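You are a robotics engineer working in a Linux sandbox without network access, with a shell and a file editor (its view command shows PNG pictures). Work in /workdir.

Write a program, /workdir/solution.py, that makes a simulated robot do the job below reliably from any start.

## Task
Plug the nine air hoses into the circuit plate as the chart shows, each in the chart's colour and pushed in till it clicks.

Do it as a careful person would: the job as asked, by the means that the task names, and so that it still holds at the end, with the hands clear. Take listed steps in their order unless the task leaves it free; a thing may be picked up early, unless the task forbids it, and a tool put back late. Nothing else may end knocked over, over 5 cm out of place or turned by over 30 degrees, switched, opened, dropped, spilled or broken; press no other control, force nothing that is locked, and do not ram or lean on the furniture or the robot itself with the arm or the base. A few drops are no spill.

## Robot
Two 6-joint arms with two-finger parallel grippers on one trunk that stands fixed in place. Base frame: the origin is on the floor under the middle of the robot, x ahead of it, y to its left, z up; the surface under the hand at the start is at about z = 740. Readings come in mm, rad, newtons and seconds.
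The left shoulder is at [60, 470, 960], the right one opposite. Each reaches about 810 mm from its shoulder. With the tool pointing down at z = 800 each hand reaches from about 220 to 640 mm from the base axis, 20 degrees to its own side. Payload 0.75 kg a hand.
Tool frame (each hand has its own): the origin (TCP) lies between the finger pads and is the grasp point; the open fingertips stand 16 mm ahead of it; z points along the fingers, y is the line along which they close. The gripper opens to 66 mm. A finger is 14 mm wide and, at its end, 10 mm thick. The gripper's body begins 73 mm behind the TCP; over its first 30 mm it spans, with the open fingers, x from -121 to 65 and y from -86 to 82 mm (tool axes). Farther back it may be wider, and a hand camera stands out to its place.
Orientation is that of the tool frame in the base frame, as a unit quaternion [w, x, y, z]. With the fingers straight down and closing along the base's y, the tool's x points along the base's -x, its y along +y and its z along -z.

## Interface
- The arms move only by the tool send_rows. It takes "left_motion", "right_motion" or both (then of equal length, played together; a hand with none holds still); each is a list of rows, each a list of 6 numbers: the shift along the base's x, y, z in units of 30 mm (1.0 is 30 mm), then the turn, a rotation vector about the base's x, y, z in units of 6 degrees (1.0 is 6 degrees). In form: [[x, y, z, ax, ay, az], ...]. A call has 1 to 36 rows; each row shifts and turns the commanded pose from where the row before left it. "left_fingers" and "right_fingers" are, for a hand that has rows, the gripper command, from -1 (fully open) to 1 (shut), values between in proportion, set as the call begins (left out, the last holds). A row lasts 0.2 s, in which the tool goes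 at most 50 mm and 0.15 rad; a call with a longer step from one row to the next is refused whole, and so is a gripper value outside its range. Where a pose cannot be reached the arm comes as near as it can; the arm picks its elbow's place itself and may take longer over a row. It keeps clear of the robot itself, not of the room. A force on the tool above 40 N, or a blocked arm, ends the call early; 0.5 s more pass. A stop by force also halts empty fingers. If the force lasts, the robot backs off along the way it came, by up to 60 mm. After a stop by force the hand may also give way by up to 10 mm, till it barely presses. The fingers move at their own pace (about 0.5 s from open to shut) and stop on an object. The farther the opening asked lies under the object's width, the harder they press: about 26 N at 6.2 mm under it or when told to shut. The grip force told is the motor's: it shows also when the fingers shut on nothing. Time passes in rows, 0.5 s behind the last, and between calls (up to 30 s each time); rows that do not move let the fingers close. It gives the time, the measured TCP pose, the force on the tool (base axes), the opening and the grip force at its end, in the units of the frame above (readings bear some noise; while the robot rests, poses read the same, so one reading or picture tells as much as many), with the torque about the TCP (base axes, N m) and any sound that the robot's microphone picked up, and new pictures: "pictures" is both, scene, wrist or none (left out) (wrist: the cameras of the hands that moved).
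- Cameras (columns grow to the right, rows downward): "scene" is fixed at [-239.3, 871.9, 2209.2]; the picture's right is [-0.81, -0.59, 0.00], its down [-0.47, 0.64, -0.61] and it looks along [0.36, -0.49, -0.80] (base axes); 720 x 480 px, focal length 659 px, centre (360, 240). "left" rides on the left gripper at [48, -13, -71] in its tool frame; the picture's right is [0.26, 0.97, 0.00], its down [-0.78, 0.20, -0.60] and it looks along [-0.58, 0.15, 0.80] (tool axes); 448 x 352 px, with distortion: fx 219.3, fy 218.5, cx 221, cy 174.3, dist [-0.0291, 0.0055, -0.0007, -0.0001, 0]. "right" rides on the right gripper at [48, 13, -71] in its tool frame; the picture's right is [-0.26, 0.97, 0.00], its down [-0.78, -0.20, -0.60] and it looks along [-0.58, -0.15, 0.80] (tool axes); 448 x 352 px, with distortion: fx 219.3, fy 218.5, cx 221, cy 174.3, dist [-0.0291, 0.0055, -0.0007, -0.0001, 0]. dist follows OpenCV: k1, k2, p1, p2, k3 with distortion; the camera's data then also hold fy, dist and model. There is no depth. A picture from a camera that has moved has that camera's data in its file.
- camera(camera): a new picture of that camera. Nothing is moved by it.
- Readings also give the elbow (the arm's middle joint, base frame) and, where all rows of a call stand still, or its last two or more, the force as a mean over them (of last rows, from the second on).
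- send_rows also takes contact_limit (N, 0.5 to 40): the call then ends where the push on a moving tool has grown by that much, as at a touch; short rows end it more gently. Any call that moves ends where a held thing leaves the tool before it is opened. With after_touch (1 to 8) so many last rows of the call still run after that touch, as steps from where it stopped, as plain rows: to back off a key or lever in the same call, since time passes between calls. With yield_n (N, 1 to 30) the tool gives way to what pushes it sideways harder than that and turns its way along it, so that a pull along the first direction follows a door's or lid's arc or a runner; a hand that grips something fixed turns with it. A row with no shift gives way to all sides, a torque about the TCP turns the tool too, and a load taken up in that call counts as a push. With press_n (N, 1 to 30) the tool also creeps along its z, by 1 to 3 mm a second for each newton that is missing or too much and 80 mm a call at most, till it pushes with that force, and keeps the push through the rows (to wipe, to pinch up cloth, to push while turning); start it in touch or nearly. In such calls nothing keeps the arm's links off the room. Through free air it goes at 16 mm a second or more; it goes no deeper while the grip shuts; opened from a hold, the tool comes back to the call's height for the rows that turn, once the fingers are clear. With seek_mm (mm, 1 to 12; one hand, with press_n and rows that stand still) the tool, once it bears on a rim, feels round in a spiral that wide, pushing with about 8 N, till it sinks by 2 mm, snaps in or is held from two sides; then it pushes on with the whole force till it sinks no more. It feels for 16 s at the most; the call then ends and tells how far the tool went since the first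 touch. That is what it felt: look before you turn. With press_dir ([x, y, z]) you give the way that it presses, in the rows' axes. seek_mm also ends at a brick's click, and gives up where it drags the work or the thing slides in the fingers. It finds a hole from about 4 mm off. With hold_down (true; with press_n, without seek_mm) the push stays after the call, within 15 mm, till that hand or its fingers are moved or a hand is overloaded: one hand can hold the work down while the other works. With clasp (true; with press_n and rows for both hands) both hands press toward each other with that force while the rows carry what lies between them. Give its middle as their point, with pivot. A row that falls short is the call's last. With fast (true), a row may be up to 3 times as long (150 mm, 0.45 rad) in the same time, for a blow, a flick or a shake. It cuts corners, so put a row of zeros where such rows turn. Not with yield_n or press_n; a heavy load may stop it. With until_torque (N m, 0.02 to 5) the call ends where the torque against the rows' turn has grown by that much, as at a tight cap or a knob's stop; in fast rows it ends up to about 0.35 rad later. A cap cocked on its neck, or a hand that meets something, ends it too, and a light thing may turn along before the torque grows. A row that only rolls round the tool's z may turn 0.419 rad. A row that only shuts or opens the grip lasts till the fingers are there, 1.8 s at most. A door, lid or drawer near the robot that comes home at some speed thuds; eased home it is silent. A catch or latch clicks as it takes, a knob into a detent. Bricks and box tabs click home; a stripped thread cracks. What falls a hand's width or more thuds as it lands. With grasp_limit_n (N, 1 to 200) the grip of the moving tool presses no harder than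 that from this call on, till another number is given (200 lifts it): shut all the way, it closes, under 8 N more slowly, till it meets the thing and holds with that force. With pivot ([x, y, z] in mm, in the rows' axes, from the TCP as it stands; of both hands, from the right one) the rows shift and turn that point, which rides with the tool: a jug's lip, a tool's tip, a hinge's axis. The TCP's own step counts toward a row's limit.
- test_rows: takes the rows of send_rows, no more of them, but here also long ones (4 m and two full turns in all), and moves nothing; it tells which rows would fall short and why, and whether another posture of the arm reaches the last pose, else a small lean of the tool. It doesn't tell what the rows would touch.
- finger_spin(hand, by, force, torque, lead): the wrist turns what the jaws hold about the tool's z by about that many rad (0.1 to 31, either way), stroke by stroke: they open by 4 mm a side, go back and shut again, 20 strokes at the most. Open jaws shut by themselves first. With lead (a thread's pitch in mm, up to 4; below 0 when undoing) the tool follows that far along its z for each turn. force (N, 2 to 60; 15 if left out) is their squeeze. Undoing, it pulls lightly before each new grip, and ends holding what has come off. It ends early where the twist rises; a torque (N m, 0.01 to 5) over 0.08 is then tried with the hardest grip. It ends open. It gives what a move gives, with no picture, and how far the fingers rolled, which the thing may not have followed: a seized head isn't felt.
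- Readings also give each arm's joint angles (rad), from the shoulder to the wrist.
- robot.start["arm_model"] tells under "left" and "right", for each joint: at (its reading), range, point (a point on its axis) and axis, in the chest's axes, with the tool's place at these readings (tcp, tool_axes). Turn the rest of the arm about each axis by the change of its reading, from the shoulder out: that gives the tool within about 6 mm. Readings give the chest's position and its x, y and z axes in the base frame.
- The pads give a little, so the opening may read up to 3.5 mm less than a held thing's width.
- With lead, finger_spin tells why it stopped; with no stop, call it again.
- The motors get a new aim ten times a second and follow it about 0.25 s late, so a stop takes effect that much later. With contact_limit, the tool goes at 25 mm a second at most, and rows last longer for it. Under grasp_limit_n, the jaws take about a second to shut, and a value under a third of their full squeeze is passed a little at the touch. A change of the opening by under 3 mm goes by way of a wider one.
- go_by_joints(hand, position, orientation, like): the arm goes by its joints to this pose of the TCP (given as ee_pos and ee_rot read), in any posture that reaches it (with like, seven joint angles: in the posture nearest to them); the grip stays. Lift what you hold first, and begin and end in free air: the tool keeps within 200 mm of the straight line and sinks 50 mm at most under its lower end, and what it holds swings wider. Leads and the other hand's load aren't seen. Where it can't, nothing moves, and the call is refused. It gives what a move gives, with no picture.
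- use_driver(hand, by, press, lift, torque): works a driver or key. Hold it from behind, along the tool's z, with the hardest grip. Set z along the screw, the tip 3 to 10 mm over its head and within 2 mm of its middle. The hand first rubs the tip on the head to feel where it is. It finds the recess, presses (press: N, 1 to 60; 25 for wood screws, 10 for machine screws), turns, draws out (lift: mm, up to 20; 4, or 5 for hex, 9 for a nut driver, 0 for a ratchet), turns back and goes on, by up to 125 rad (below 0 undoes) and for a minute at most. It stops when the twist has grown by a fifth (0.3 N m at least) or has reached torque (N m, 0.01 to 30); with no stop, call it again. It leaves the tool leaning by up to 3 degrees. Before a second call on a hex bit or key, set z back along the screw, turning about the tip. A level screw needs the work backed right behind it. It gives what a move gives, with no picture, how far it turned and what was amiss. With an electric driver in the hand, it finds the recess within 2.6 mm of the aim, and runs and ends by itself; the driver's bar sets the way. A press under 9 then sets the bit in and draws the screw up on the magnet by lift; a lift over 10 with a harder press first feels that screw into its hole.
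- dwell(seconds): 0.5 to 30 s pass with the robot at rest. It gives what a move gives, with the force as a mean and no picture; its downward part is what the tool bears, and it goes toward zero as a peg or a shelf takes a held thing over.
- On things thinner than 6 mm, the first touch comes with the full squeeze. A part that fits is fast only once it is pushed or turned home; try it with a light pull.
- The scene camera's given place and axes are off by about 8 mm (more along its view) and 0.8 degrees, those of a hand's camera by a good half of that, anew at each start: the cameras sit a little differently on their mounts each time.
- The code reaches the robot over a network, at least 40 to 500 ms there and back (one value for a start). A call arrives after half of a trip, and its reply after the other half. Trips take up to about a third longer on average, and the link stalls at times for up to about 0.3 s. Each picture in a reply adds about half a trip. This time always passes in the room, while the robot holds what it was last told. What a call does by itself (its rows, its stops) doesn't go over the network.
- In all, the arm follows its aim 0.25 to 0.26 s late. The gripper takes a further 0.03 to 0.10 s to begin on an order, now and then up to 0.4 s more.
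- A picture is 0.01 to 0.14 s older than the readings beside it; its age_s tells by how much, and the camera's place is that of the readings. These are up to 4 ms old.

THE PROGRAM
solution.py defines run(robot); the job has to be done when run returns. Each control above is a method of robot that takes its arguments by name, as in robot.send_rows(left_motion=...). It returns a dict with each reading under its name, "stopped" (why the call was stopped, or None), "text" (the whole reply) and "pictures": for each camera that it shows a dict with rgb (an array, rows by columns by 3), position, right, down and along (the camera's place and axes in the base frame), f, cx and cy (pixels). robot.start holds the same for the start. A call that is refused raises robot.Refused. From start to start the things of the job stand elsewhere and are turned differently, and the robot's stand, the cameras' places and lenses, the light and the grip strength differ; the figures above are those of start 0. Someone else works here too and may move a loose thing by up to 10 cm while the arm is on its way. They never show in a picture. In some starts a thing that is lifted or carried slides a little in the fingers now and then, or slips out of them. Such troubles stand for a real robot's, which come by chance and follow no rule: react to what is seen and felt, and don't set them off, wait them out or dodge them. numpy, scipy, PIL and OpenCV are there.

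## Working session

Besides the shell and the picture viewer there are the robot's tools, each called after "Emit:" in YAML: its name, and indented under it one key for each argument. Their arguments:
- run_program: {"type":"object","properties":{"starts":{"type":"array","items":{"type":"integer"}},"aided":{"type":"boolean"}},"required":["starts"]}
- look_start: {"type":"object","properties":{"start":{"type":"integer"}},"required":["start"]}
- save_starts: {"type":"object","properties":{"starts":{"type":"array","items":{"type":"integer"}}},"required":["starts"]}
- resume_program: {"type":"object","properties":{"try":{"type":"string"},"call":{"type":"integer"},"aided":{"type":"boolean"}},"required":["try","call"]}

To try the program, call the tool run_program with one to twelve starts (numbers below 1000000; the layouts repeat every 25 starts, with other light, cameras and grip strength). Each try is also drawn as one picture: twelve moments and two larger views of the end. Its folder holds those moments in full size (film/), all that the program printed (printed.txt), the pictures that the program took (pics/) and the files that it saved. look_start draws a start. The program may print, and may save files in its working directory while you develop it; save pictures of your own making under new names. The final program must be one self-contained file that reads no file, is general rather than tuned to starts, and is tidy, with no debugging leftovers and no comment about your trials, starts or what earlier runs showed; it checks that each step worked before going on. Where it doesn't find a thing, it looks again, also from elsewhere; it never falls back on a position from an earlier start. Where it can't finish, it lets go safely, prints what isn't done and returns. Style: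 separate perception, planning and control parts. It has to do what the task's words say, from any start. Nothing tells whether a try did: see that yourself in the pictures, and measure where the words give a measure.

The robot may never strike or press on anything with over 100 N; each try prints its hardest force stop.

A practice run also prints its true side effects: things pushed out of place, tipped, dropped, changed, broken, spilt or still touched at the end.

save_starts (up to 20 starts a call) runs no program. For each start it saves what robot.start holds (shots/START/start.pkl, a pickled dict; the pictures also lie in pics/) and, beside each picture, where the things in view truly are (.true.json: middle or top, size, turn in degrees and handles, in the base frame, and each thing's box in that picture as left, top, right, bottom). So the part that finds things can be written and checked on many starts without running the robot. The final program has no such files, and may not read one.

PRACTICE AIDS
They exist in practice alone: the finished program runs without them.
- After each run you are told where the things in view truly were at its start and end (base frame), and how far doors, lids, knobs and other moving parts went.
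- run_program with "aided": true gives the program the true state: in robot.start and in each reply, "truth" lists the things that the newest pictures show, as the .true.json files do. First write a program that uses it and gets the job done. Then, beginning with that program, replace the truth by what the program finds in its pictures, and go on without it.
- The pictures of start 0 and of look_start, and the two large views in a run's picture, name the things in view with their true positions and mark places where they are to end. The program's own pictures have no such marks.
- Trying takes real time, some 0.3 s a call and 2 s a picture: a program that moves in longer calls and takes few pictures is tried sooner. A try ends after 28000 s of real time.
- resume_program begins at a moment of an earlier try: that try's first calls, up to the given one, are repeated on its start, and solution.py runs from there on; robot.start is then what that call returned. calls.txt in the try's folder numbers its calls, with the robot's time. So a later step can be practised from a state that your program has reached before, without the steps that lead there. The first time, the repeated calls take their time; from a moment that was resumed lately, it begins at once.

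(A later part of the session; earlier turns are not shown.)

```bash
cd /workdir; cat src/a_*.py src/b_*.py
```

```text
"""Plug nine air hoses into the pneumatic circuit plate.

Each hose is lifted by one plug and passed from hand to hand until both hands
hold a plug pin down. The plugs are then guided into their ports by the hand
cameras and pushed till they click. Lengths are in mm, angles in rad unless a
name says degrees, and places are in the robot's base frame.
"""
import itertools
from functools import cached_property, lru_cache

import cv2
import numpy as np
from scipy import ndimage

# =============================================================================
# The job and its parts
# =============================================================================

# The chart: colour and the two ports of every hose, in an order that leaves the hands room.
CHART = [
    ('red', 'A2', 'C1'), ('red', 'B2', 'C2'), ('red', 'V2', 'B1'), ('red', 'V4', 'A1'),
    ('yellow', 'S2', 'V14'), ('blue', 'P1', 'S1'), ('blue', 'P2', 'V1'), ('yellow', 'R2', 'V12'), ('blue', 'P3', 'R1'),
]
# The mouths of the ports in the plate's own frame.
PORTS = {
    'V1': (0, 0), 'V14': (14, 64), 'V12': (14, -64), 'V4': (42, 24), 'V2': (42, -24),
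    'P1': (-68, 42), 'P2': (-68, 0), 'P3': (-68, -42), 'S1': (-68, 133), 'S2': (-23, 133),
    'A2': (89, 175), 'A1': (89, 105), 'C1': (165, 173), 'C2': (165, 59),
    'B2': (107, 11), 'B1': (107, -59), 'R2': (38, -127), 'R1': (38, -171),
}
PORT_NAMES = list(PORTS)
PORT_LAYOUT = np.array([PORTS[name] + (0,) for name in PORT_NAMES], float)
# Boxes in the plate's frame (x from and to, y from and to, top): one over the whole plate, and one for each part.
PLATE_OUTLINE = np.array([(-100, 185, -205, 205, 2)])
PLATE_PARTS = np.array([
    (-105, 190, -205, 205, -42), (-28, 57, -85, 85, -12), (-95, -54, -64, 64, -12), (-96, -6, 112, 199, -12),
    (61, 103, 88, 192, -12), (79, 121, -76, 28, -12), (135, 181, 41, 191, -12), (9, 83, -191, -108, -12),
    (-68, -32, 158, 194, 2), (79, 99, 130, 150, 2), (97, 117, -34, -14, 2), (148, 168, -30, 41, -12),
    (83, 145, -135, -100, -12), *((x - 8, x + 8, y - 8, y + 8, 0) for x, y in PORTS.values())])
TABLE_Z = 740.0
PORT_HEIGHT = 52.5          # of a port's mouth over the table
HOSE_LENGTH = {'red': 200.0, 'yellow': 200.0, 'blue': 250.0}
BARREL_RADIUS = 6.75
BARREL_HALF = 13.5          # half the length of a plug's coloured barrel
PIN_LENGTH = 9.0
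FERRULE_LENGTH = 8.5

# =============================================================================
# Geometry and kinematics
# =============================================================================

HANDS = ('left', 'right')
OTHER = {'left': 'right', 'right': 'left'}
SIDE = {'left': 1.0, 'right': -1.0}
UP = np.array([0.0, 0.0, 1.0])
SHOULDER = {hand: np.array([60.0, 470.0 * SIDE[hand], 960.0]) for hand in HANDS}
PLATFORM_EDGE = np.array([180.0, 0.0, 830.0])      # the front upper edge of the platform that carries the arms
UPPER_ARM = np.array([59.55, 0.0, 300.0])
FOREARM = 300.0
WRIST_TO_TCP = 199.8
JOINT_LOW = np.array([-3.054, -1.815, 0.035, -3.054, -1.833, -3.054])
JOINT_HIGH = np.array([3.054, 1.222, 3.107, 3.054, 2.199, 3.054])
JOINT_STIFFNESS = 1000 * np.array([200.0, 250.0, 230.0, 120.0, 180.0, 15.0])    # N mm per rad
FINGERS_DOWN = np.diag([-1.0, 1.0, -1.0])
FINGERTIP = 16.0            # ahead of the TCP
FINGER_HALF = 7.0           # half a fingertip's width


def norm(v):
    return float(np.linalg.norm(v))


def unit(v):
    return np.asarray(v, float) / max(norm(v), 1e-9)


def angle_between(a, b):
    return float(np.arccos(np.clip(unit(a) @ unit(b), -1, 1)))


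def heading(v):
    return float(np.arctan2(v[1], v[0]))


def wrap(angle):
    return (angle + np.pi) % (2 * np.pi) - np.pi


def perpendiculars(axis):
    first = unit(np.cross(axis, np.eye(3)[np.argmin(np.abs(axis))]))
    return first, np.cross(axis, first)


def rotation(vector):
    return cv2.Rodrigues(np.array(vector, float))[0]


def rotation_vector(R):
    sine = np.array([R[2, 1] - R[1, 2], R[0, 2] - R[2, 0], R[1, 0] - R[0, 1]]) / 2
    angle = np.arctan2(norm(sine), (np.trace(R) - 1) / 2)
    return unit(sine) * angle if angle < 3.0 else cv2.Rodrigues(R)[0].ravel()


def about_y(angle):
    c, s = np.cos(angle), np.sin(angle)
    return np.array([[c, 0, s], [0, 1.0, 0], [-s, 0, c]])


def about_z(angle):
    c, s = np.cos(angle), np.sin(angle)
    return np.array([[c, -s, 0], [s, c, 0], [0, 0, 1.0]])


def from_quaternion(q):
    q = unit(q)
    return rotation(unit(q[1:]) * 2 * np.arctan2(norm(q[1:]), q[0]))


def to_quaternion(R):
    v = rotation_vector(R)
    return [float(c) for c in np.r_[np.cos(norm(v) / 2), np.sin(norm(v) / 2) * unit(v)]]


def leaning(azimuth, tilt):
    """Fingers pointing towards `azimuth`, `tilt` off straight down, the camera low."""
    return about_z(azimuth) @ about_y(-tilt) @ FINGERS_DOWN


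class Pose:
    """A rigid frame: origin p and axes R."""

    def __init__(self, p, R):
        self.p = np.array(p, float)
        self.R = np.array(R, float)

    def __matmul__(self, other):
        return Pose(self.p + self.R @ other.p, self.R @ other.R)

    def inverse(self):
        return Pose(-self.R.T @ self.p, self.R.T)

    def to_world(self, points):
        return np.asarray(points, float) @ self.R.T + self.p

    def to_local(self, points):
        return (np.asarray(points, float) - self.p) @ self.R

    def shifted(self, shift):
        return Pose(self.p + shift, self.R)

    def moved(self, step):
        """Shifted by step[:3] and turned about its origin by step[3:]."""
        return Pose(self.p + step[:3], rotation(step[3:]) @ self.R)

    def step_to(self, other):
        return np.r_[other.p - self.p, rotation_vector(other.R @ self.R.T)]


def arm_frames(hand, q):
    """The elbow's place, the wrist's place and the tool's pose at joint angles q."""
    sign = -SIDE[hand]
    upper = about_z(sign * q[0]) @ about_y(q[1])
    elbow = SHOULDER[hand] + upper @ UPPER_ARM
    fore = upper @ about_y(q[2])
    wrist = elbow + fore[:, 2] * FOREARM
    R = fore @ about_z(sign * q[3]) @ about_y(q[4]) @ about_z(sign * q[5])
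    return elbow, wrist, Pose(wrist + R[:, 2] * WRIST_TO_TCP, R)


def forward(hand, q):
    return arm_frames(hand, q)[2]


def postures(hand, pose, margin=0.04):
    """All joint angles (elbow up) that put the tool at `pose`."""
    sign = -SIDE[hand]
    wrist = pose.p - pose.R[:, 2] * WRIST_TO_TCP - SHOULDER[hand]
    upper, offset = norm(UPPER_ARM), np.arctan2(UPPER_ARM[0], UPPER_ARM[2])
    cosine = (wrist @ wrist - upper ** 2 - FOREARM ** 2) / (2 * upper * FOREARM)
    if abs(cosine) > 1:
        return []
    bend = np.arccos(cosine)
    waist = heading(wrist)
    shoulder = (np.arctan2(norm(wrist[:2]), wrist[2]) - offset
                - np.arctan2(FOREARM * np.sin(bend), upper + FOREARM * cosine))
    M = (about_z(waist) @ about_y(shoulder + bend + offset)).T @ pose.R
    found = []
    for flip in (1, -1):
        q = np.array([sign * waist, shoulder, bend + offset,
                      sign * np.arctan2(flip * M[1, 2], flip * M[0, 2]),
                      flip * np.arccos(np.clip(M[2, 2], -1, 1)),
                      sign * np.arctan2(flip * M[2, 1], -flip * M[2, 0])])
        if np.all(q > JOINT_LOW + margin) and np.all(q < JOINT_HIGH - margin):
            found.append(q)
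    return found


def nearest_posture(hand, pose, like, margin=0.04):
    return min(postures(hand, pose, margin), key=lambda q: norm(q - like), default=None)


def derivative(function, x, steps):
    """Numerical Jacobian of a vector function."""
    value = function(x)
    return np.array([(function(x + step * e) - value) / step
                     for e, step in zip(np.eye(len(x)), np.broadcast_to(steps, len(x)))]).T


def robust_fit(errors, spread, rounds=5, prior=None):
    """The step x, expected near 0 within `spread`, that makes most of errors(x) and all of prior(x) small."""
    spread = np.array(spread, float)
    x = np.zeros(len(spread))
    for _ in range(rounds):
        error, J = errors(x), derivative(errors, x, spread * 1e-4)
        weighted = J.T / (1 + (error / 2) ** 2)
        matrix, vector = weighted @ J + np.diag(spread ** -2), weighted @ error + x / spread ** 2
        if prior:
            J = derivative(prior, x, spread * 1e-4)
            matrix, vector = matrix + J.T @ J, vector + J.T @ prior(x)
        x -= np.linalg.solve(matrix, vector)
    return x


def arm_jacobian(hand, q):
    here = forward(hand, q)
    return derivative(lambda x: here.step_to(forward(hand, x)), q, 1e-5)


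def deflection(hand, q, force):
    """How far the soft joints have to be commanded beyond q for the tool to exert a force."""
    return force @ arm_jacobian(hand, q)[:3] / JOINT_STIFFNESS


def joint_angles(reply, hand):
    return np.array(reply[hand + '_joint angles'], float)[[0, 1, 3, 4, 5, 6]]


# =============================================================================
# Perception: pictures, ports and self-calibration
# =============================================================================

TINTS = {'red': (2, 0.60), 'yellow': (47, 0.72), 'blue': (216, 0.55)}     # hue and saturation
_TURN = np.linspace(0, 2 * np.pi, 24, endpoint=False)
CIRCLE = np.c_[np.cos(_TURN), np.sin(_TURN), np.zeros_like(_TURN)]


class Picture:
    """A hand camera's picture. `pose` is the best estimate of where it was taken."""

    def __init__(self, hand, data, joints):
        self.hand = hand
        self.joints = joints
        self.rgb = np.asarray(data['rgb'])
        self.size = np.array(self.rgb.shape[1::-1])
        self.focal = np.array([data['f'], data.get('fy', data['f'])], float)
        self.centre = np.array([data['cx'], data['cy']], float)
        self.distortion = np.array(data.get('dist', np.zeros(5)), float)
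        axes = np.array([data['right'], data['down'], data['along']], float).T
        self.reported = Pose(data['position'], rotation(rotation_vector(axes)))
        self.pose = self.reported
        self._purity = {}

    def project(self, points, pose=None):
        local = (pose or self.pose).to_local(points)
        x, y = np.moveaxis(local[..., :2] / np.maximum(local[..., 2:], 1e-3), -1, 0)
        k1, k2, p1, p2, _ = self.distortion
        r2 = np.minimum(x * x + y * y, 4.0)
        radial = 1 + k1 * r2 + k2 * r2 * r2
        bent = np.stack([x * radial + 2 * p1 * x * y + p2 * (r2 + 2 * x * x),
                         y * radial + 2 * p2 * x * y + p1 * (r2 + 2 * y * y)], -1)
        return bent * self.focal + self.centre

    def rays(self, pixels):
        """Directions through pixels, scaled to unit depth."""
        plain = (np.array(pixels, float).reshape(-1, 1, 2) - self.centre) / self.focal
        plain = cv2.undistortPoints(plain, np.eye(3), self.distortion).reshape(-1, 2)
        return np.c_[plain, np.ones(len(plain))] @ self.pose.R.T

    def on_level(self, pixels, z):
        rays = self.rays(pixels)
        return self.pose.p + rays * ((z - self.pose.p[2]) / np.minimum(rays[:, 2:], -1e-3))

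    def depth(self, points):
        return self.pose.to_local(points)[..., 2]

    def shows(self, points, border=4):
        pixels = self.project(points)
        inside = np.all((pixels > border) & (pixels < self.size - 1 - border), axis=-1)
        return inside & (self.depth(points) > 30)

    @cached_property
    def colours(self):
        """The picture with its colour cast removed; most of the room is grey."""
        image = self.rgb.astype(np.float32)
        lit = image[::4, ::4].reshape(-1, 3)
        lit = lit[(lit.mean(1) > 45) & (lit.max(1) < 245)]
        if len(lit) < 100:
            return image
        tint = lit / lit.mean(1, keepdims=True)
        spread = np.abs(tint - 1).max(1)
        grey = tint[spread <= max(0.2, np.percentile(spread, 10))]
        return image / np.median(grey, axis=0)

    @cached_property
    def brightness(self):
        return np.ascontiguousarray(self.colours[..., :2].mean(2))

    @cached_property
    def brass(self):
        return np.clip(self.brightness - self.colours[..., 2], 0, None)

    def purity(self, colour):
        """Per pixel, how much it has of a hose's colour: about 1 on it and 0 off it."""
        if colour not in self._purity:
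            hue, saturation = TINTS[colour]
            top, bottom = self.colours.max(2), self.colours.min(2)
            hues = cv2.cvtColor(self.colours / 255, cv2.COLOR_RGB2HSV)[..., 0]
            off = np.abs((hues - hue + 180) % 360 - 180)
            self._purity[colour] = np.clip((top - bottom - 5) / (top + 5) / saturation, 0, 1) * np.clip(
                (24 - off) / 10, 0, 1)
        return self._purity[colour]


def sample(image, pixels):
    """Interpolated values of an image at an array of pixels."""
    flat = np.asarray(pixels, np.float32).reshape(-1, 1, 2)
    values = cv2.remap(image, flat, None, cv2.INTER_LINEAR, borderMode=cv2.BORDER_REPLICATE)
    return values.reshape(np.shape(pixels)[:-1] + image.shape[2:])


def paint(shapes, centre, half):
    """Antialiased patch of convex shapes (pixel outlines with a value each)."""
    fine = 4
    patch = np.zeros(((2 * half + 1) * fine,) * 2, np.uint8)
    for outline, value in shapes:
        hull = cv2.convexHull(outline.astype(np.float32))[:, 0]
        corners = np.round(((hull - centre + half + 0.5) * fine - 0.5) * 16).astype(np.int32)
        cv2.fillConvexPoly(patch, corners, value, cv2.LINE_8, 4)
    return cv2.resize(patch.astype(np.float32) / 255, (2 * half + 1,) * 2, interpolation=cv2.INTER_AREA)


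def match_template(image, template, weight, centre, radius):
    """Best weighted correlation within `radius` pixels of `centre`: pixel and score."""
    side = template.shape[0] + 2 * radius
    window = cv2.getRectSubPix(image, (side, side), (float(centre[0]), float(centre[1])))
    weight = weight / weight.sum()
    template = cv2.GaussianBlur(template, (0, 0), 0.8)
    template = template - (template * weight).sum()
    template /= np.sqrt((template * template * weight).sum()) + 1e-6

    def correlate(values, kernel):
        return cv2.matchTemplate(values, kernel.astype(np.float32), cv2.TM_CCORR)

    variance = correlate(window * window, weight) - correlate(window, weight) ** 2
    score = correlate(window, template * weight) / np.sqrt(np.maximum(variance, 0) + 9)
    row, column = np.unravel_index(score.argmax(), score.shape)
    if not (0 < row < 2 * radius and 0 < column < 2 * radius):
        return np.array(centre), 0.0
    offset = [0.5 * (a - c) / (a - 2 * b + c - 1e-9)
              for a, b, c in (score[row, column - 1:column + 2], score[row - 1:row + 2, column])]
    return centre + np.array([column, row]) + offset - radius, float(score[row, column])


def find_port(picture, place, tolerance):
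    """The pixel of the empty port expected within `tolerance` mm of `place`, or None."""
    sight = picture.pose.p - place
    if not picture.shows(place) or norm(sight) > 420 or unit(sight)[2] < 0.2:
        return None

    def ring(radius, height=0.0):
        return picture.project(place + radius * CIRCLE + height * UP)

    centre = picture.project(place)
    body = np.vstack([ring(8), ring(8, -6.5)])
    half = int(np.abs(body - centre).max() * 1.3 + 3)
    if half > 70:
        return None
    radius = int(tolerance * picture.focal[0] / picture.depth(place) + 2)
    collar, collar_score = match_template(
        picture.brass, paint([(body, 200), (ring(8), 255), (ring(3.9, 0.3), 0)], centre, half),
        paint([(np.vstack([ring(10.5, 1.5), ring(10.5, -8)]), 255)], centre, half), centre, radius)
    if collar_score < 0.72:
        return None
    hole, hole_score = match_template(
        picture.brightness, paint([(ring(8), 255), (ring(3.2, 0.3), 0)], centre, half),
        paint([(ring(6), 255)], centre, half), collar, 3)
    return hole if hole_score > 0.6 and norm(hole - collar) < 1.8 else None


def guess_plate_poses(picture, port_z):
    """Likely poses of the plate, best first, from the brass spots in one picture."""
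    mask = (picture.brass > np.maximum(14, 0.2 * picture.brightness)).astype(np.uint8)
    mask = cv2.morphologyEx(mask, cv2.MORPH_CLOSE, np.ones((3, 3), np.uint8))
    _, _, stats, centres = cv2.connectedComponentsWithStats(mask)
    if len(centres) < 5:
        return []
    spots = picture.on_level(centres[1:], port_z - 2)
    depth = picture.depth(spots)
    area = stats[1:, cv2.CC_STAT_AREA] * (depth / picture.focal[0]) ** 2
    keep = (area > 70) & (area < 600) & (depth < 450)
    spots, pixels = spots[keep], centres[1:][keep]
    guesses = {}
    for spot, port, yaw in itertools.product(spots, PORT_LAYOUT, np.radians(np.arange(-16, 17, 4))):
        plate = Pose(spot - about_z(yaw) @ port, about_z(yaw))
        gaps = np.linalg.norm(plate.to_world(PORT_LAYOUT)[:, None] - spots, axis=2)
        close = np.flatnonzero(gaps.min(1) < 14)
        if len(close) >= 5:
            guesses[tuple(close), tuple(gaps.argmin(1)[close])] = plate
    poses = []
    for ports, matches in sorted(guesses, key=lambda pairs: -len(pairs[0]))[:8]:
        plate, layout = guesses[ports, matches], PORT_LAYOUT[list(ports)] - 2 * UP
        step = robust_fit(lambda x: (picture.project(plate.moved(x).to_world(layout))
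                                     - pixels[list(matches)]).ravel() / 2, [25] * 3 + [0.1] * 3)
        poses.append(plate.moved(step))
    return poses


def find_ports(picture, plate, tolerance, skip=()):
    """Pixels of the empty ports, by their index in the layout."""
    pixels = {index: find_port(picture, place, tolerance)
              for index, place in enumerate(plate.to_world(PORT_LAYOUT)) if PORT_NAMES[index] not in skip}
    return {index: pixel for index, pixel in pixels.items() if pixel is not None}


class Calibration:
    """Estimates the plate's pose, the joints' zero errors and the cameras' seats from the ports."""

    ARM = {'left': 4, 'right': 16}      # where an arm's 6 joint and 6 seat values begin
    ARM_SPREAD = [0.012, 0.012, 0.012, 0.04, 0.03, 0.04, 3.0, 3.0, 5.0, 0.007, 0.007, 0.007]
    SPREAD = np.array([300.0, 300.0, 1.0, 0.2] + ARM_SPREAD * 2)
    MEAN = np.r_[400.0, -80.0, TABLE_Z + PORT_HEIGHT, np.zeros(25)]
    VIEW_NOISE = np.array([0.5] * 3 + [0.002] * 3)
    PIXEL_NOISE = 0.35

    def __init__(self):
        self.values = self.MEAN.copy()
        self.sightings = []
        self.terms = []

    def plate(self, values=None):
        values = self.values if values is None else values
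        return Pose(values[:3], about_z(values[3]))

    def port(self, name):
        return self.plate().to_world(PORT_LAYOUT[PORT_NAMES.index(name)])

    def joint_errors(self, hand):
        return self.values[self.ARM[hand]:][:6]

    def correction(self, hand, joints, values=None):
        """The rigid motion from where the readings put the hand to where it is."""
        errors = (self.values if values is None else values)[self.ARM[hand]:][:6]
        return forward(hand, joints + errors) @ forward(hand, joints).inverse()

    def camera_pose(self, picture, values=None):
        values = self.values if values is None else values
        seat = values[self.ARM[picture.hand] + 6:][:6]
        return (self.correction(picture.hand, picture.joints, values) @ picture.reported
                @ Pose(seat[:3], rotation(seat[3:])))

    def search(self, picture):
        """Learn from a picture without knowing where the plate is. True if it was found."""
        picture.pose = self.camera_pose(picture)
        options = [find_ports(picture, plate, 5) for plate in guess_plate_poses(picture, self.values[2])]
        found = max(options, key=len, default={})
        if len(found) < 6:
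            return False
        self.sightings.append((picture, found))
        self.refit()
        return True

    def learn(self, picture, tolerance=5, skip=()):
        """Learn from the ports that a picture shows near their expected places."""
        picture.pose = self.camera_pose(picture)
        found = find_ports(picture, self.plate(), tolerance, skip)
        if len(found) >= 2:
            self.sightings.append((picture, found))
            self.terms.append(self._linearise(picture, found))
            self._solve()
            picture.pose = self.camera_pose(picture)
        return found

    def port_as_seen(self, picture, name, skip=()):
        """A port's place in the frame of one picture, and whether the picture shows the port empty."""
        found = find_ports(picture, self.plate(), 3, skip)
        if not found:
            return self.port(name), False
        places, seen = self.plate().to_world(PORT_LAYOUT[list(found)]), np.array(list(found.values()))
        step = robust_fit(lambda x: (picture.project(places, picture.pose.moved(x)) - seen).ravel() / self.PIXEL_NOISE,
                          self.VIEW_NOISE * 1.5, 3)
        place = picture.pose.to_world(picture.pose.moved(step).to_local(self.port(name)))
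        return place, PORT_NAMES.index(name) in found

    def refit(self):
        for _ in range(4):
            self.terms = [self._linearise(*sighting) for sighting in self.sightings]
            self._solve()

    def _linearise(self, picture, found):
        layout, seen = PORT_LAYOUT[list(found)], np.array(list(found.values())).ravel()

        def pixels(x):
            camera = self.camera_pose(picture, x[:-6]).moved(x[-6:])
            return picture.project(self.plate(x).to_world(layout), camera).ravel()

        x = np.r_[self.values, np.zeros(6)]
        slopes = derivative(pixels, x, 1e-5)
        J, view = slopes[:, :-6], slopes[:, -6:] * self.VIEW_NOISE
        error = seen - pixels(x)
        loose = view * 100
        stray = error - loose @ np.linalg.solve(loose.T @ loose + np.eye(6), loose.T @ error)
        noise = self.PIXEL_NOISE ** 2 + np.maximum(np.abs(stray) - 0.5, 0) ** 2 * 4
        weight = np.linalg.inv(view @ view.T + np.diag(noise))
        return J.T @ weight @ J, J.T @ weight @ (error + J @ self.values)

    def _solve(self):
        matrix = np.diag(self.SPREAD ** -2) + sum(term[0] for term in self.terms)
        vector = self.MEAN * self.SPREAD ** -2 + sum(term[1] for term in self.terms)
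        self.values = np.linalg.solve(matrix, vector)
```

```bash
cd /workdir; cat src/c_*.py src/e_*.py
```

```text
# =============================================================================
# Perception: plugs and hoses
# =============================================================================

# The barrel's outline as (place along the axis, radius); the pin is at the positive end.
BARREL_PROFILE = [(-BARREL_HALF, BARREL_RADIUS - 2.1), (2.2 - BARREL_HALF, BARREL_RADIUS),
                  (BARREL_HALF - 1.3, BARREL_RADIUS), (BARREL_HALF, BARREL_RADIUS - 1.3)]


class Plug:
    """The middle of a plug's barrel and the direction in which its pin points."""

    def __init__(self, centre, axis, quality=0.0, doubtful=False):
        self.centre = np.array(centre, float)
        self.axis = unit(axis)
        self.quality = quality      # the share of its outline that the pictures bear out
        self.doubtful = doubtful    # no hose is clearly seen to leave just one of its ends

    def point(self, along):
        return self.centre + np.multiply.outer(along, self.axis)

    @property
    def tip(self):
        return self.point(BARREL_HALF + PIN_LENGTH)

    @property
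    def tail(self):
        return self.point(-BARREL_HALF - FERRULE_LENGTH)

    def carried(self, pose):
        """The same plug, given in the frame `pose`, in that frame's parent."""
        return Plug(pose.to_world(self.centre), pose.R @ self.axis, self.quality)

    def reversed(self):
        return Plug(self.centre, -self.axis, self.quality)

    def surface(self):
        across = CIRCLE[:, :2] @ np.array(perpendiculars(self.axis))
        return np.vstack([self.point(along) + radius * across for along, radius in BARREL_PROFILE])


def outline(picture, plug, count=48):
    """Evenly spread points of the barrel's silhouette and their outward normals in the picture."""
    points = plug.surface()
    hull = cv2.convexHull(picture.project(points).astype(np.float32), returnPoints=False)[:, 0]
    points = points[np.r_[hull, hull[0]]]
    pixels = picture.project(points)
    run = np.r_[0, np.cumsum(np.linalg.norm(np.diff(pixels, axis=0), axis=1))]
    marks = (np.arange(count) + 0.5) * run[-1] / count
    spread = np.stack([np.interp(marks, run, coordinate) for coordinate in points.T], 1)
    tangents = np.diff(pixels, axis=0)[np.clip(np.searchsorted(run, marks) - 1, 0, len(hull) - 1)]
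    normals = tangents[:, ::-1] * [1, -1] / (np.linalg.norm(tangents, axis=1, keepdims=True) + 1e-9)
    outward = np.sign(np.sum(normals * (picture.project(spread) - pixels.mean(0)), axis=1))
    return spread, normals * outward[:, None]


def find_edges(picture, colour, pixels, normals, reach):
    """How far along each normal the colour ends; NaN where it does not within `reach` pixels."""
    offsets = np.arange(-reach - 3, reach + 3.1, 0.5)
    lines = pixels[:, None] + offsets[None, :, None] * normals[:, None]
    purity, colours = sample(picture.purity(colour), lines), sample(picture.colours, lines)
    drop = (purity[:, :-12] + purity[:, 3:-9] - purity[:, 9:-3] - purity[:, 12:]) / 2
    best = np.argmax(drop - 0.25 * (offsets[6:-6] / reach) ** 2, axis=1)
    rows = np.arange(len(pixels))
    window = colours[rows[:, None], best[:, None] + np.arange(1, 12)]
    contrast = window[:, 0] - window[:, -1]
    strength = np.sum(contrast ** 2, axis=1)
    inside = np.einsum('nkc,nc->nk', window - window[:, -1:], contrast) / (strength[:, None] + 1e-6)
    edge = offsets[best + 1] + 0.5 * (np.clip(inside, 0, 1).sum(1) - 0.5)
    seen = (drop[rows, best] > 0.3) & (strength > 12 ** 2) & np.all((pixels > 2) & (pixels < picture.size - 3), 1)
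    return np.where(seen, edge, np.nan)


def fit_plug(pictures, colour, guess, prior, reach=6):
    """Fit the barrel's silhouette to the pictures. prior(plug) lists errors in standard deviations."""
    plug = guess
    for span in (reach, reach, 4, 3, 3):
        edges = []
        for picture in pictures:
            points, normals = outline(picture, plug)
            pixels = picture.project(points)
            offsets = find_edges(picture, colour, pixels, normals, span)
            seen = np.isfinite(offsets)
            edges.append((picture, points[seen] - plug.centre, normals[seen],
                          (pixels + offsets[:, None] * normals)[seen]))
        turns = np.array(perpendiculars(plug.axis))

        def moved(x):
            return Plug(plug.centre + x[:3], rotation(x[3:] @ turns) @ plug.axis)

        def misfit(x):
            turn = rotation(x[3:] @ turns)
            return np.concatenate([np.sum((picture.project(plug.centre + x[:3] + arms @ turn.T) - found) * normals, 1)
                                   for picture, arms, normals, found in edges])

        step = robust_fit(lambda x: misfit(x) / (span / 6), [8, 8, 8, 0.3, 0.3], 3, lambda x: prior(moved(x)))
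        agreeing = np.sum(np.abs(misfit(step)) < 1.0)
        plug = moved(step)
    plug.quality = agreeing / (48 * len(pictures))
    return plug


def barrel_blobs(picture, colour):
    """Thick patches of a hose's colour: centre pixel, long direction, width and length in pixels."""
    mask = (cv2.GaussianBlur(picture.purity(colour), (0, 0), 0.7) > 0.55).astype(np.uint8)
    mask = ndimage.binary_fill_holes(mask, np.ones((3, 3))) & (
        cv2.morphologyEx(mask, cv2.MORPH_CLOSE, np.ones((5, 5), np.uint8)) > 0)
    thickness = cv2.distanceTransform(mask.astype(np.uint8), cv2.DIST_L2, cv2.DIST_MASK_PRECISE)
    unclaimed, blobs = thickness.copy(), []
    while unclaimed.max() > 2.2 and len(blobs) < 30:
        row, column = np.unravel_index(unclaimed.argmax(), unclaimed.shape)
        radius = float(unclaimed[row, column])
        labels, _ = ndimage.label(unclaimed > 0.62 * radius, np.ones((3, 3)))
        core = labels == labels[row, column]
        body = cv2.distanceTransform((~core).astype(np.uint8), cv2.DIST_L2, 5) < 0.62 * radius + 0.5
        unclaimed[cv2.dilate(body.astype(np.uint8), np.ones((3, 3), np.uint8)) > 0] = 0
        pixels = np.argwhere(body & mask)[:, ::-1].astype(float)
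        variances, directions = np.linalg.eigh(np.cov(pixels.T))
        blobs.append((pixels.mean(0), directions[:, 1], 2 * radius - 0.5, np.sqrt(12 * variances[1])))
    return blobs


def hose_evidence(picture, colour, plug):
    """How clearly a hose of the colour leaves the plug's tail, from 0 to 1."""
    across = unit(np.cross(plug.axis, plug.centre - picture.pose.p))
    fans = [plug.tail + np.outer(np.arange(3, 16, 2), unit(slant * across - plug.axis))
            for slant in np.linspace(-0.5, 0.5, 9)]
    return float(sample(picture.purity(colour), picture.project(np.array(fans))).mean(1).max())


def pin_forward(pictures, colour, plug):
    """The plug turned so that its hose leaves the tail, which is seldom the lower end."""
    margin = np.mean([hose_evidence(picture, colour, plug) - hose_evidence(picture, colour, plug.reversed())
                      for picture in pictures]) - 0.6 * plug.axis[2]
    return Plug(plug.centre, plug.axis if margin > 0 else -plug.axis, plug.quality, abs(margin) < 0.4)


def lying_prior(plug):
    return np.array([(plug.centre[2] - TABLE_Z - BARREL_RADIUS - 0.5) / 1.5, plug.axis[2] / 0.05])


def lying_plugs(picture, colour):
    """The plugs of a colour that lie on the table."""
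    plugs = []
    for pixel, direction, width, length in barrel_blobs(picture, colour):
        centre, ahead = picture.on_level([pixel, pixel + direction], TABLE_Z + BARREL_RADIUS)
        size = width * picture.depth(centre) / picture.focal[0] / (2 * BARREL_RADIUS)
        if 0.7 < size < 1.4 and length > 1.1 * width:
            plug = fit_plug([picture], colour, Plug(centre, ahead - centre), lying_prior, 4)
            plug = fit_plug([picture], colour, pin_forward([picture], colour, plug), lying_prior, 3)
            if plug.quality > 0.6 and picture.shows(plug.point(np.array([-BARREL_HALF, BARREL_HALF]))).all():
                plugs.append(pin_forward([picture], colour, plug))
    return plugs


def near_prior(expected, shift, turn):
    return lambda plug: np.r_[(plug.centre - expected.centre) / shift, (plug.axis - expected.axis) / turn]


def looks_like(picture, plug, other):
    """Whether two plugs are the same, given that a picture says little about distance."""
    sight, apart = other.centre - picture.pose.p, plug.centre - other.centre
    return norm(np.cross(unit(sight), apart)) < 10 and norm(apart) < 0.3 * norm(sight)


def loose_plugs(pictures, colour, seated):
    """The plugs of a colour, in any position, that two pictures from different places show besides the `seated` ones."""
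    plugs, origins = [], np.array([picture.pose.p for picture in pictures])
    for blobs in itertools.product(*(barrel_blobs(picture, colour) for picture in pictures)):
        rays = np.array([picture.rays([blob[0], blob[0] + blob[1]]) for picture, blob in zip(pictures, blobs)])
        depths = np.linalg.lstsq(rays[:, 0].T * [1, -1], origins[1] - origins[0], rcond=None)[0]
        points = origins + depths[:, None] * rays[:, 0]
        sizes = depths * [blob[2] for blob in blobs] / pictures[0].focal[0] / (2 * BARREL_RADIUS)
        if norm(points[0] - points[1]) < 8 and norm(points[0] - origins[0]) < 350 and np.all((sizes > 0.65) & (sizes < 1.5)):
            sight, across = unit(rays[0, 0]), unit(rays[0, 1] - rays[0, 0])
            guesses = [Plug(points.mean(0), np.cos(tilt) * across + np.sin(tilt) * sight) for tilt in (-1, -0.5, 0, 0.5, 1)]
            plug = max((fit_plug(pictures, colour, guess, near_prior(guess, 10, 1), 4) for guess in guesses),
                       key=lambda fit: fit.quality)
            plug = pin_forward(pictures, colour, plug)
            plugs.append(pin_forward(pictures, colour, fit_plug(pictures, colour, plug, near_prior(plug, 10, 1), 3)))
    return [plug for plug in plugs if plug.quality > 0.67
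            and not any(all(looks_like(picture, plug, other) for picture in pictures) for other in seated)]


def shows_barrel(picture, colour, plug):
    """Whether a picture has the colour where it would show a plug's barrel."""
    return sample(picture.purity(colour), picture.project(plug.point(np.arange(-10, 5, 2)))).mean() > 0.3


def believed(tilt):
    """A picture says little about a tilt towards the camera, so only a large one is believed."""
    return tilt ** 3 / (tilt ** 2 + 0.1 ** 2)


def guess_plugs(picture, colour):
    """Plugs that would explain the thick patches of a colour, placed by their apparent size, pin down."""
    guesses = []
    for pixel, direction, width, length in barrel_blobs(picture, colour):
        if width > 7 and length < 3.5 * width:
            ray, ahead = picture.rays([pixel, pixel + direction])
            centre = picture.pose.p + ray * 2 * BARREL_RADIUS * picture.focal[0] / width * np.sqrt(norm(ray))
            edge_on = unit(np.cross(ray, ahead))
            guesses.append(Plug(centre, edge_on[2] * edge_on - UP if length > 1.3 * width else -UP))
    return guesses


def hanging_plug(picture, colour, expected, tolerance, seated=()):
    """The plug, none of the `seated` ones, that hangs within `tolerance` mm of where it is expected, or None."""
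    ahead, plugs = unit((expected.centre - picture.pose.p) * [1, 1, 0]), []
    for guess in [expected] + guess_plugs(picture, colour):
        if norm(guess.centre - expected.centre) < tolerance + 30:
            free = fit_plug([picture], colour, guess, lambda plug: plug.axis[:2] / 0.15)
            tilt = believed(free.axis @ ahead)
            start = Plug(free.centre, free.axis + (tilt - free.axis @ ahead) * ahead)
            plugs.append(fit_plug([picture], colour, start, lambda plug: (plug.axis[None] @ ahead - tilt) / 0.01, 3))
    return max((plug for plug in plugs if plug.quality > 0.5 and norm(plug.centre - expected.centre) < tolerance
                and not any(looks_like(picture, plug, other) for other in seated)),
               key=lambda plug: plug.quality - norm(plug.centre - expected.centre) / 100, default=None)


def held_plug(picture, colour, tool, expected):
    """The plug between the fingers, in the tool's frame, fitted from where it is expected there."""
    def fit(start, axis, spread):
        def prior(plug):
            local = plug.carried(tool.inverse())
            return np.r_[local.centre[1] / 0.7, local.axis[1] / 0.02,
                         (local.centre - start.centre)[[0, 2]] / 3, np.cross(local.axis, axis)[1] / spread]

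        return fit_plug([picture], colour, start.carried(tool), prior).carried(tool.inverse())

    free = fit(expected, expected.axis, 0.1)
    if norm(free.tip - expected.tip) > 2:
        free = fit(free, free.axis, 0.1)
    tilt = np.cross(expected.axis, free.axis)[1]
    return fit(free, about_y(believed(tilt)) @ expected.axis, 0.008)

# =============================================================================
# Control: moving the arms and taking pictures
# =============================================================================

ROW_UNITS = np.array([30.0] * 3 + [np.radians(6.0)] * 3)
ROWS_PER_CALL = 36


def finger_command(opening):
    return float(np.clip(1 - 2 * opening / FULL_OPENING, -1, 1))


def fell_short(reply):
    return any('out of reach' in key for key in reply)


class Play:
    """Predicts where the soft joints of an arm come to rest, relative to their command."""

    def __init__(self, hand):
        self.hand = hand
        self.learnt = np.zeros((2, 6))      # for falling and for rising joints

    def lag(self, q, direction):
        """Reading minus command; `direction` runs from -1 (falling) to 1 (rising) for each joint."""
        elbow, wrist, tool = arm_frames(self.hand, q)
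        outward = unit(np.r_[(wrist - SHOULDER[self.hand])[:2], 0])
        lever = 0.6 * wrist + 0.4 * tool.p
        sag = np.array([0, 3.7e-5 * (lever - SHOULDER[self.hand]) @ outward,
                        2.7e-5 * (lever - elbow) @ outward, 0, 0, 0])
        friction = np.array([0.003, 0.004, 0.004, 0.003, 0.003, 0.002]) + 0.55 * np.abs(sag)
        rising = (direction + 1) / 2
        return sag - direction * friction + (1 - rising) * self.learnt[0] + rising * self.learnt[1]

    def observe(self, q, direction, lag):
        surprise = np.clip(lag - self.lag(q, direction), -0.01, 0.01)
        self.learnt += 0.35 * surprise * np.array([direction <= -1, direction >= 1])


class Rig:
    """The robot, moved and read in true poses."""

    def __init__(self, robot):
        self.robot = robot
        self.readings = dict(robot.start)
        self.calibration = Calibration()
        self.play = {hand: Play(hand) for hand in HANDS}
        self.command = {hand: self.read_pose(hand) for hand in HANDS}
        self.adrift = set(HANDS)        # hands whose commanded pose is only estimated
        self.openings = {hand: FULL_OPENING for hand in HANDS}
        self.sounds = ''

    # ---- readings ----

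    def take_in(self, reply):
        self.readings.update(reply)
        self.sounds += ' ' + str(reply.get('heard', ''))
        return reply

    def heard(self, sound):
        """Whether a sound has been heard since this was last asked."""
        before, self.sounds = self.sounds, self.sounds.replace(sound, '')
        return before != self.sounds

    def joints(self, hand):
        return joint_angles(self.readings, hand)

    def posture(self, hand):
        return self.joints(hand) + self.calibration.joint_errors(hand)

    def read_pose(self, hand):
        return Pose(self.readings[hand + '_ee_pos'], from_quaternion(self.readings[hand + '_ee_rot']))

    def pose(self, hand):
        return self.calibration.correction(hand, self.joints(hand)) @ self.read_pose(hand)

    def width(self, hand):
        return float(self.readings[hand + '_width'])

    def force(self, hand):
        return np.array(self.readings[hand + '_ft_force'], float)

    def look(self, hand):
        data = self.take_in(self.robot.camera(camera=hand))['pictures'][hand]
        picture = Picture(hand, data, self.joints(hand))
        picture.pose = self.calibration.camera_pose(picture)
        return picture

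    # ---- motion ----

    def send(self, commands, openings=None):
        """Play equally long lists of commanded poses, one list for each hand that takes part."""
        chains = {hand: [self.command[hand]] for hand in commands}
        for poses in zip(*commands.values()):
            steps = [chain[-1].step_to(pose) for chain, pose in zip(chains.values(), poses)]
            parts = 1 + int(max(max(norm(step[:3]) / 48, norm(step[3:]) / 0.145) for step in steps))
            for chain, step in zip(chains.values(), steps):
                chain += [chain[-1].moved(step * (k + 1) / parts) for k in range(parts)]
        fingers = {hand + '_fingers': finger_command(opening) for hand, opening in (openings or {}).items()}
        self.openings.update(openings or {})
        while True:
            rows = {hand + '_motion': [(a.step_to(b) / ROW_UNITS).tolist() for a, b in zip(chain[:ROWS_PER_CALL], chain[1:])]
                    for hand, chain in chains.items()}
            reply = self.take_in(self.robot.send_rows(pictures='none', **rows, **fingers))
            chains = {hand: chain[ROWS_PER_CALL:] or chain[-1:] for hand, chain in chains.items()}
            self.command.update({hand: chain[0] for hand, chain in chains.items()})
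            if reply['stopped'] or fell_short(reply):
                self.command.update({hand: self.command_for(hand, self.joints(hand), np.zeros(6)) for hand in chains})
                self.adrift.update(chains)
                return reply
            if max(map(len, chains.values())) == 1:
                return reply

    def command_for(self, hand, q, direction):
        """The pose to command for the joints, arriving in `direction`, to come to rest at the readings q."""
        return forward(hand, q - self.play[hand].lag(q, direction))

    def go_by_joints(self, hand, posture):
        """Go to a true posture by an absolute command, after which the commanded pose is known."""
        q = posture - self.calibration.joint_errors(hand)
        pose = self.command_for(hand, q, np.clip((q - self.joints(hand)) / 0.004, -1, 1))
        try:
            reply = self.take_in(self.robot.go_by_joints(
                hand=hand, position=pose.p.tolist(), orientation=to_quaternion(pose.R), like=np.insert(q, 2, 0).tolist()))
        except self.robot.Refused:
            return False
        if reply['stopped']:
            self.command[hand] = self.command_for(hand, self.joints(hand), np.zeros(6))
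            self.adrift.add(hand)
        else:
            self.command[hand] = pose
            self.adrift.discard(hand)
        return not reply['stopped']

    def fingers(self, hand, opening):
        self.send({hand: [self.command[hand]] * 3}, {hand: opening})

    def wait(self, seconds):
        self.take_in(self.robot.dwell(seconds=seconds))

    def progress(self, paths):
        """The share of their paths that the hands have come."""
        poses, scale = {hand: self.pose(hand) for hand in paths}, [1] * 3 + [100] * 3
        return min(np.linspace(0, 1, 51), key=lambda share: sum(
            norm(poses[hand].step_to(forward(hand, along(path, share))) * scale) for hand, path in paths.items()))

    def follow(self, paths, speed, openings=None):
        """Move along paths, each a list of true postures, at up to `speed` mm/s. Returns what went wrong, or None.

        Where rows fall short, mostly at a straight wrist, the arms go on by their joints for a stretch.
        """
        for _ in range(4):
            reply = self.stream(paths, speed, openings)
            if reply['stopped'] or not fell_short(reply):
                return reply['stopped']
            shares = np.minimum(self.progress(paths) + np.arange(0.04, 0.3, 0.02), 1)
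            bent = [share for share in shares if all(abs(along(path, share)[4]) > 0.2 for path in paths.values())]
            paths = stretches(paths, (bent or shares[-1:])[0], 1)
            if not all(self.go_by_joints(hand, path[0]) for hand, path in paths.items()):
                break
        return 'the way is out of reach'

    def stream(self, paths, speed, openings):
        """Send paths as rows that start and stop gently and allow for the joints' play."""
        grid = np.linspace(0, 1, 41)
        effort = np.zeros(len(grid) - 1)
        for hand, path in paths.items():
            qs = np.array([along(path, s) for s in grid])
            poses = [forward(hand, q) for q in qs]
            steps = np.array([a.step_to(b) for a, b in zip(poses, poses[1:])])
            effort = np.max([effort, np.linalg.norm(steps[:, :3], axis=1) / (0.2 * speed),
                             np.linalg.norm(steps[:, 3:], axis=1) / 0.11,
                             np.abs(np.diff(qs, axis=0)).max(1) / 0.2], axis=0)
        done = np.r_[0, np.cumsum(effort + 1e-6)]
        pace = np.minimum(1, np.minimum(*(np.arange(1, int(done[-1]) + 5)[::d] for d in (1, -1))) / 4)
        marks = np.interp(np.cumsum(pace) / pace.sum() * done[-1], done, grid)
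        commands, directions = {}, {}
        for hand, path in paths.items():
            errors = self.calibration.joint_errors(hand)
            qs = np.array([along(path, s) for s in np.r_[0, marks]]) - errors
            direction, commands[hand] = np.zeros(6), []
            slack = self.command_for(hand, qs[0], direction).step_to(self.command[hand])
            for before, q, share in zip(qs, qs[1:], np.linspace(1, 0, len(qs))[1:]):
                direction = np.clip(direction + (q - before) / 0.004, -1, 1)
                commands[hand].append(self.command_for(hand, q, direction).moved(slack * share ** 4))
            directions[hand] = direction
        reply = self.send(commands, openings)
        for hand in set(paths) - self.adrift:
            self.play[hand].observe(self.joints(hand), directions[hand], self.joints(hand) - self.commanded_joints(hand))
        return reply

    def joint_step(self, hand, step):
        """The joints' changes for a small step of the tool (shift and turn), and the direction of each."""
        weights = np.array([1.0] * 3 + [90.0] * 3)
        J = arm_jacobian(hand, self.joints(hand)) * weights[:, None]
        ease = np.diag([10.0, 10.0, 10.0, 25.0, 15.0, 15.0]) ** 2
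        change = np.linalg.solve(J.T @ J + ease, J.T @ (step * weights))
        moving = np.abs(change) * np.linalg.norm(J, axis=0) > 0.35
        return change * moving, np.sign(change) * moving

    def nudge(self, hand, step):
        """Make a small step, allowing for the joints' play."""
        q, play = self.joints(hand), self.play[hand]
        change, direction = self.joint_step(hand, step)
        commanded = self.commanded_joints(hand)
        slack = np.clip((q - commanded - play.lag(q, direction)) * direction, 0, None)
        commanded += change + 0.85 * direction * slack
        stride = self.command[hand].step_to(forward(hand, commanded))
        rows = 2 + int(max(norm(stride[:3]) / 8, norm(stride[3:]) / 0.06))
        reply = self.send({hand: [self.command[hand].moved(stride * (k + 1) / rows) for k in range(rows)]})
        if hand not in self.adrift:
            moved = (self.joints(hand) - q) * direction > 0.0015
            play.observe(q, direction * moved, self.joints(hand) - commanded)
        return reply

    def exert(self, hand, shift, forces):
        """Command a small shift and, on top of it, what the soft joints need to exert one force after the other."""
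        q = self.joints(hand)
        change, direction = self.joint_step(hand, np.r_[shift, 0, 0, 0])
        unloaded = q + change - self.play[hand].lag(q, direction)
        poses = [self.command[hand]]
        for force in forces:
            stride = poses[-1].step_to(forward(hand, unloaded + deflection(hand, q, force)))
            rows = 2 + int(max(norm(stride[:3]) / 8, norm(stride[3:]) / 0.06))
            poses += [poses[-1].moved(stride * (k + 1) / rows) for k in range(rows)]
        return self.send({hand: poses[1:]})

    def commanded_joints(self, hand):
        q = self.joints(hand)
        J = arm_jacobian(hand, q) * np.array([1.0] * 3 + [200.0] * 3)[:, None]
        for _ in range(3):
            gap = forward(hand, q).step_to(self.command[hand]) * ([1.0] * 3 + [200.0] * 3)
            q = q + np.linalg.solve(J.T @ J + 25 * np.eye(6), J.T @ gap)
        return q

    def settle(self, hand, goal, tolerance=1.0, tries=5):
        """Nudge the tool till it is within `tolerance` mm of `goal`; returns the distance left."""
        for _ in range(tries):
            step = self.pose(hand).step_to(goal)
            if norm(step[:3]) < tolerance and norm(step[3:]) < 0.03:
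                break
            if self.nudge(hand, step)['stopped']:
                break
        return norm(goal.p - self.pose(hand).p)
```

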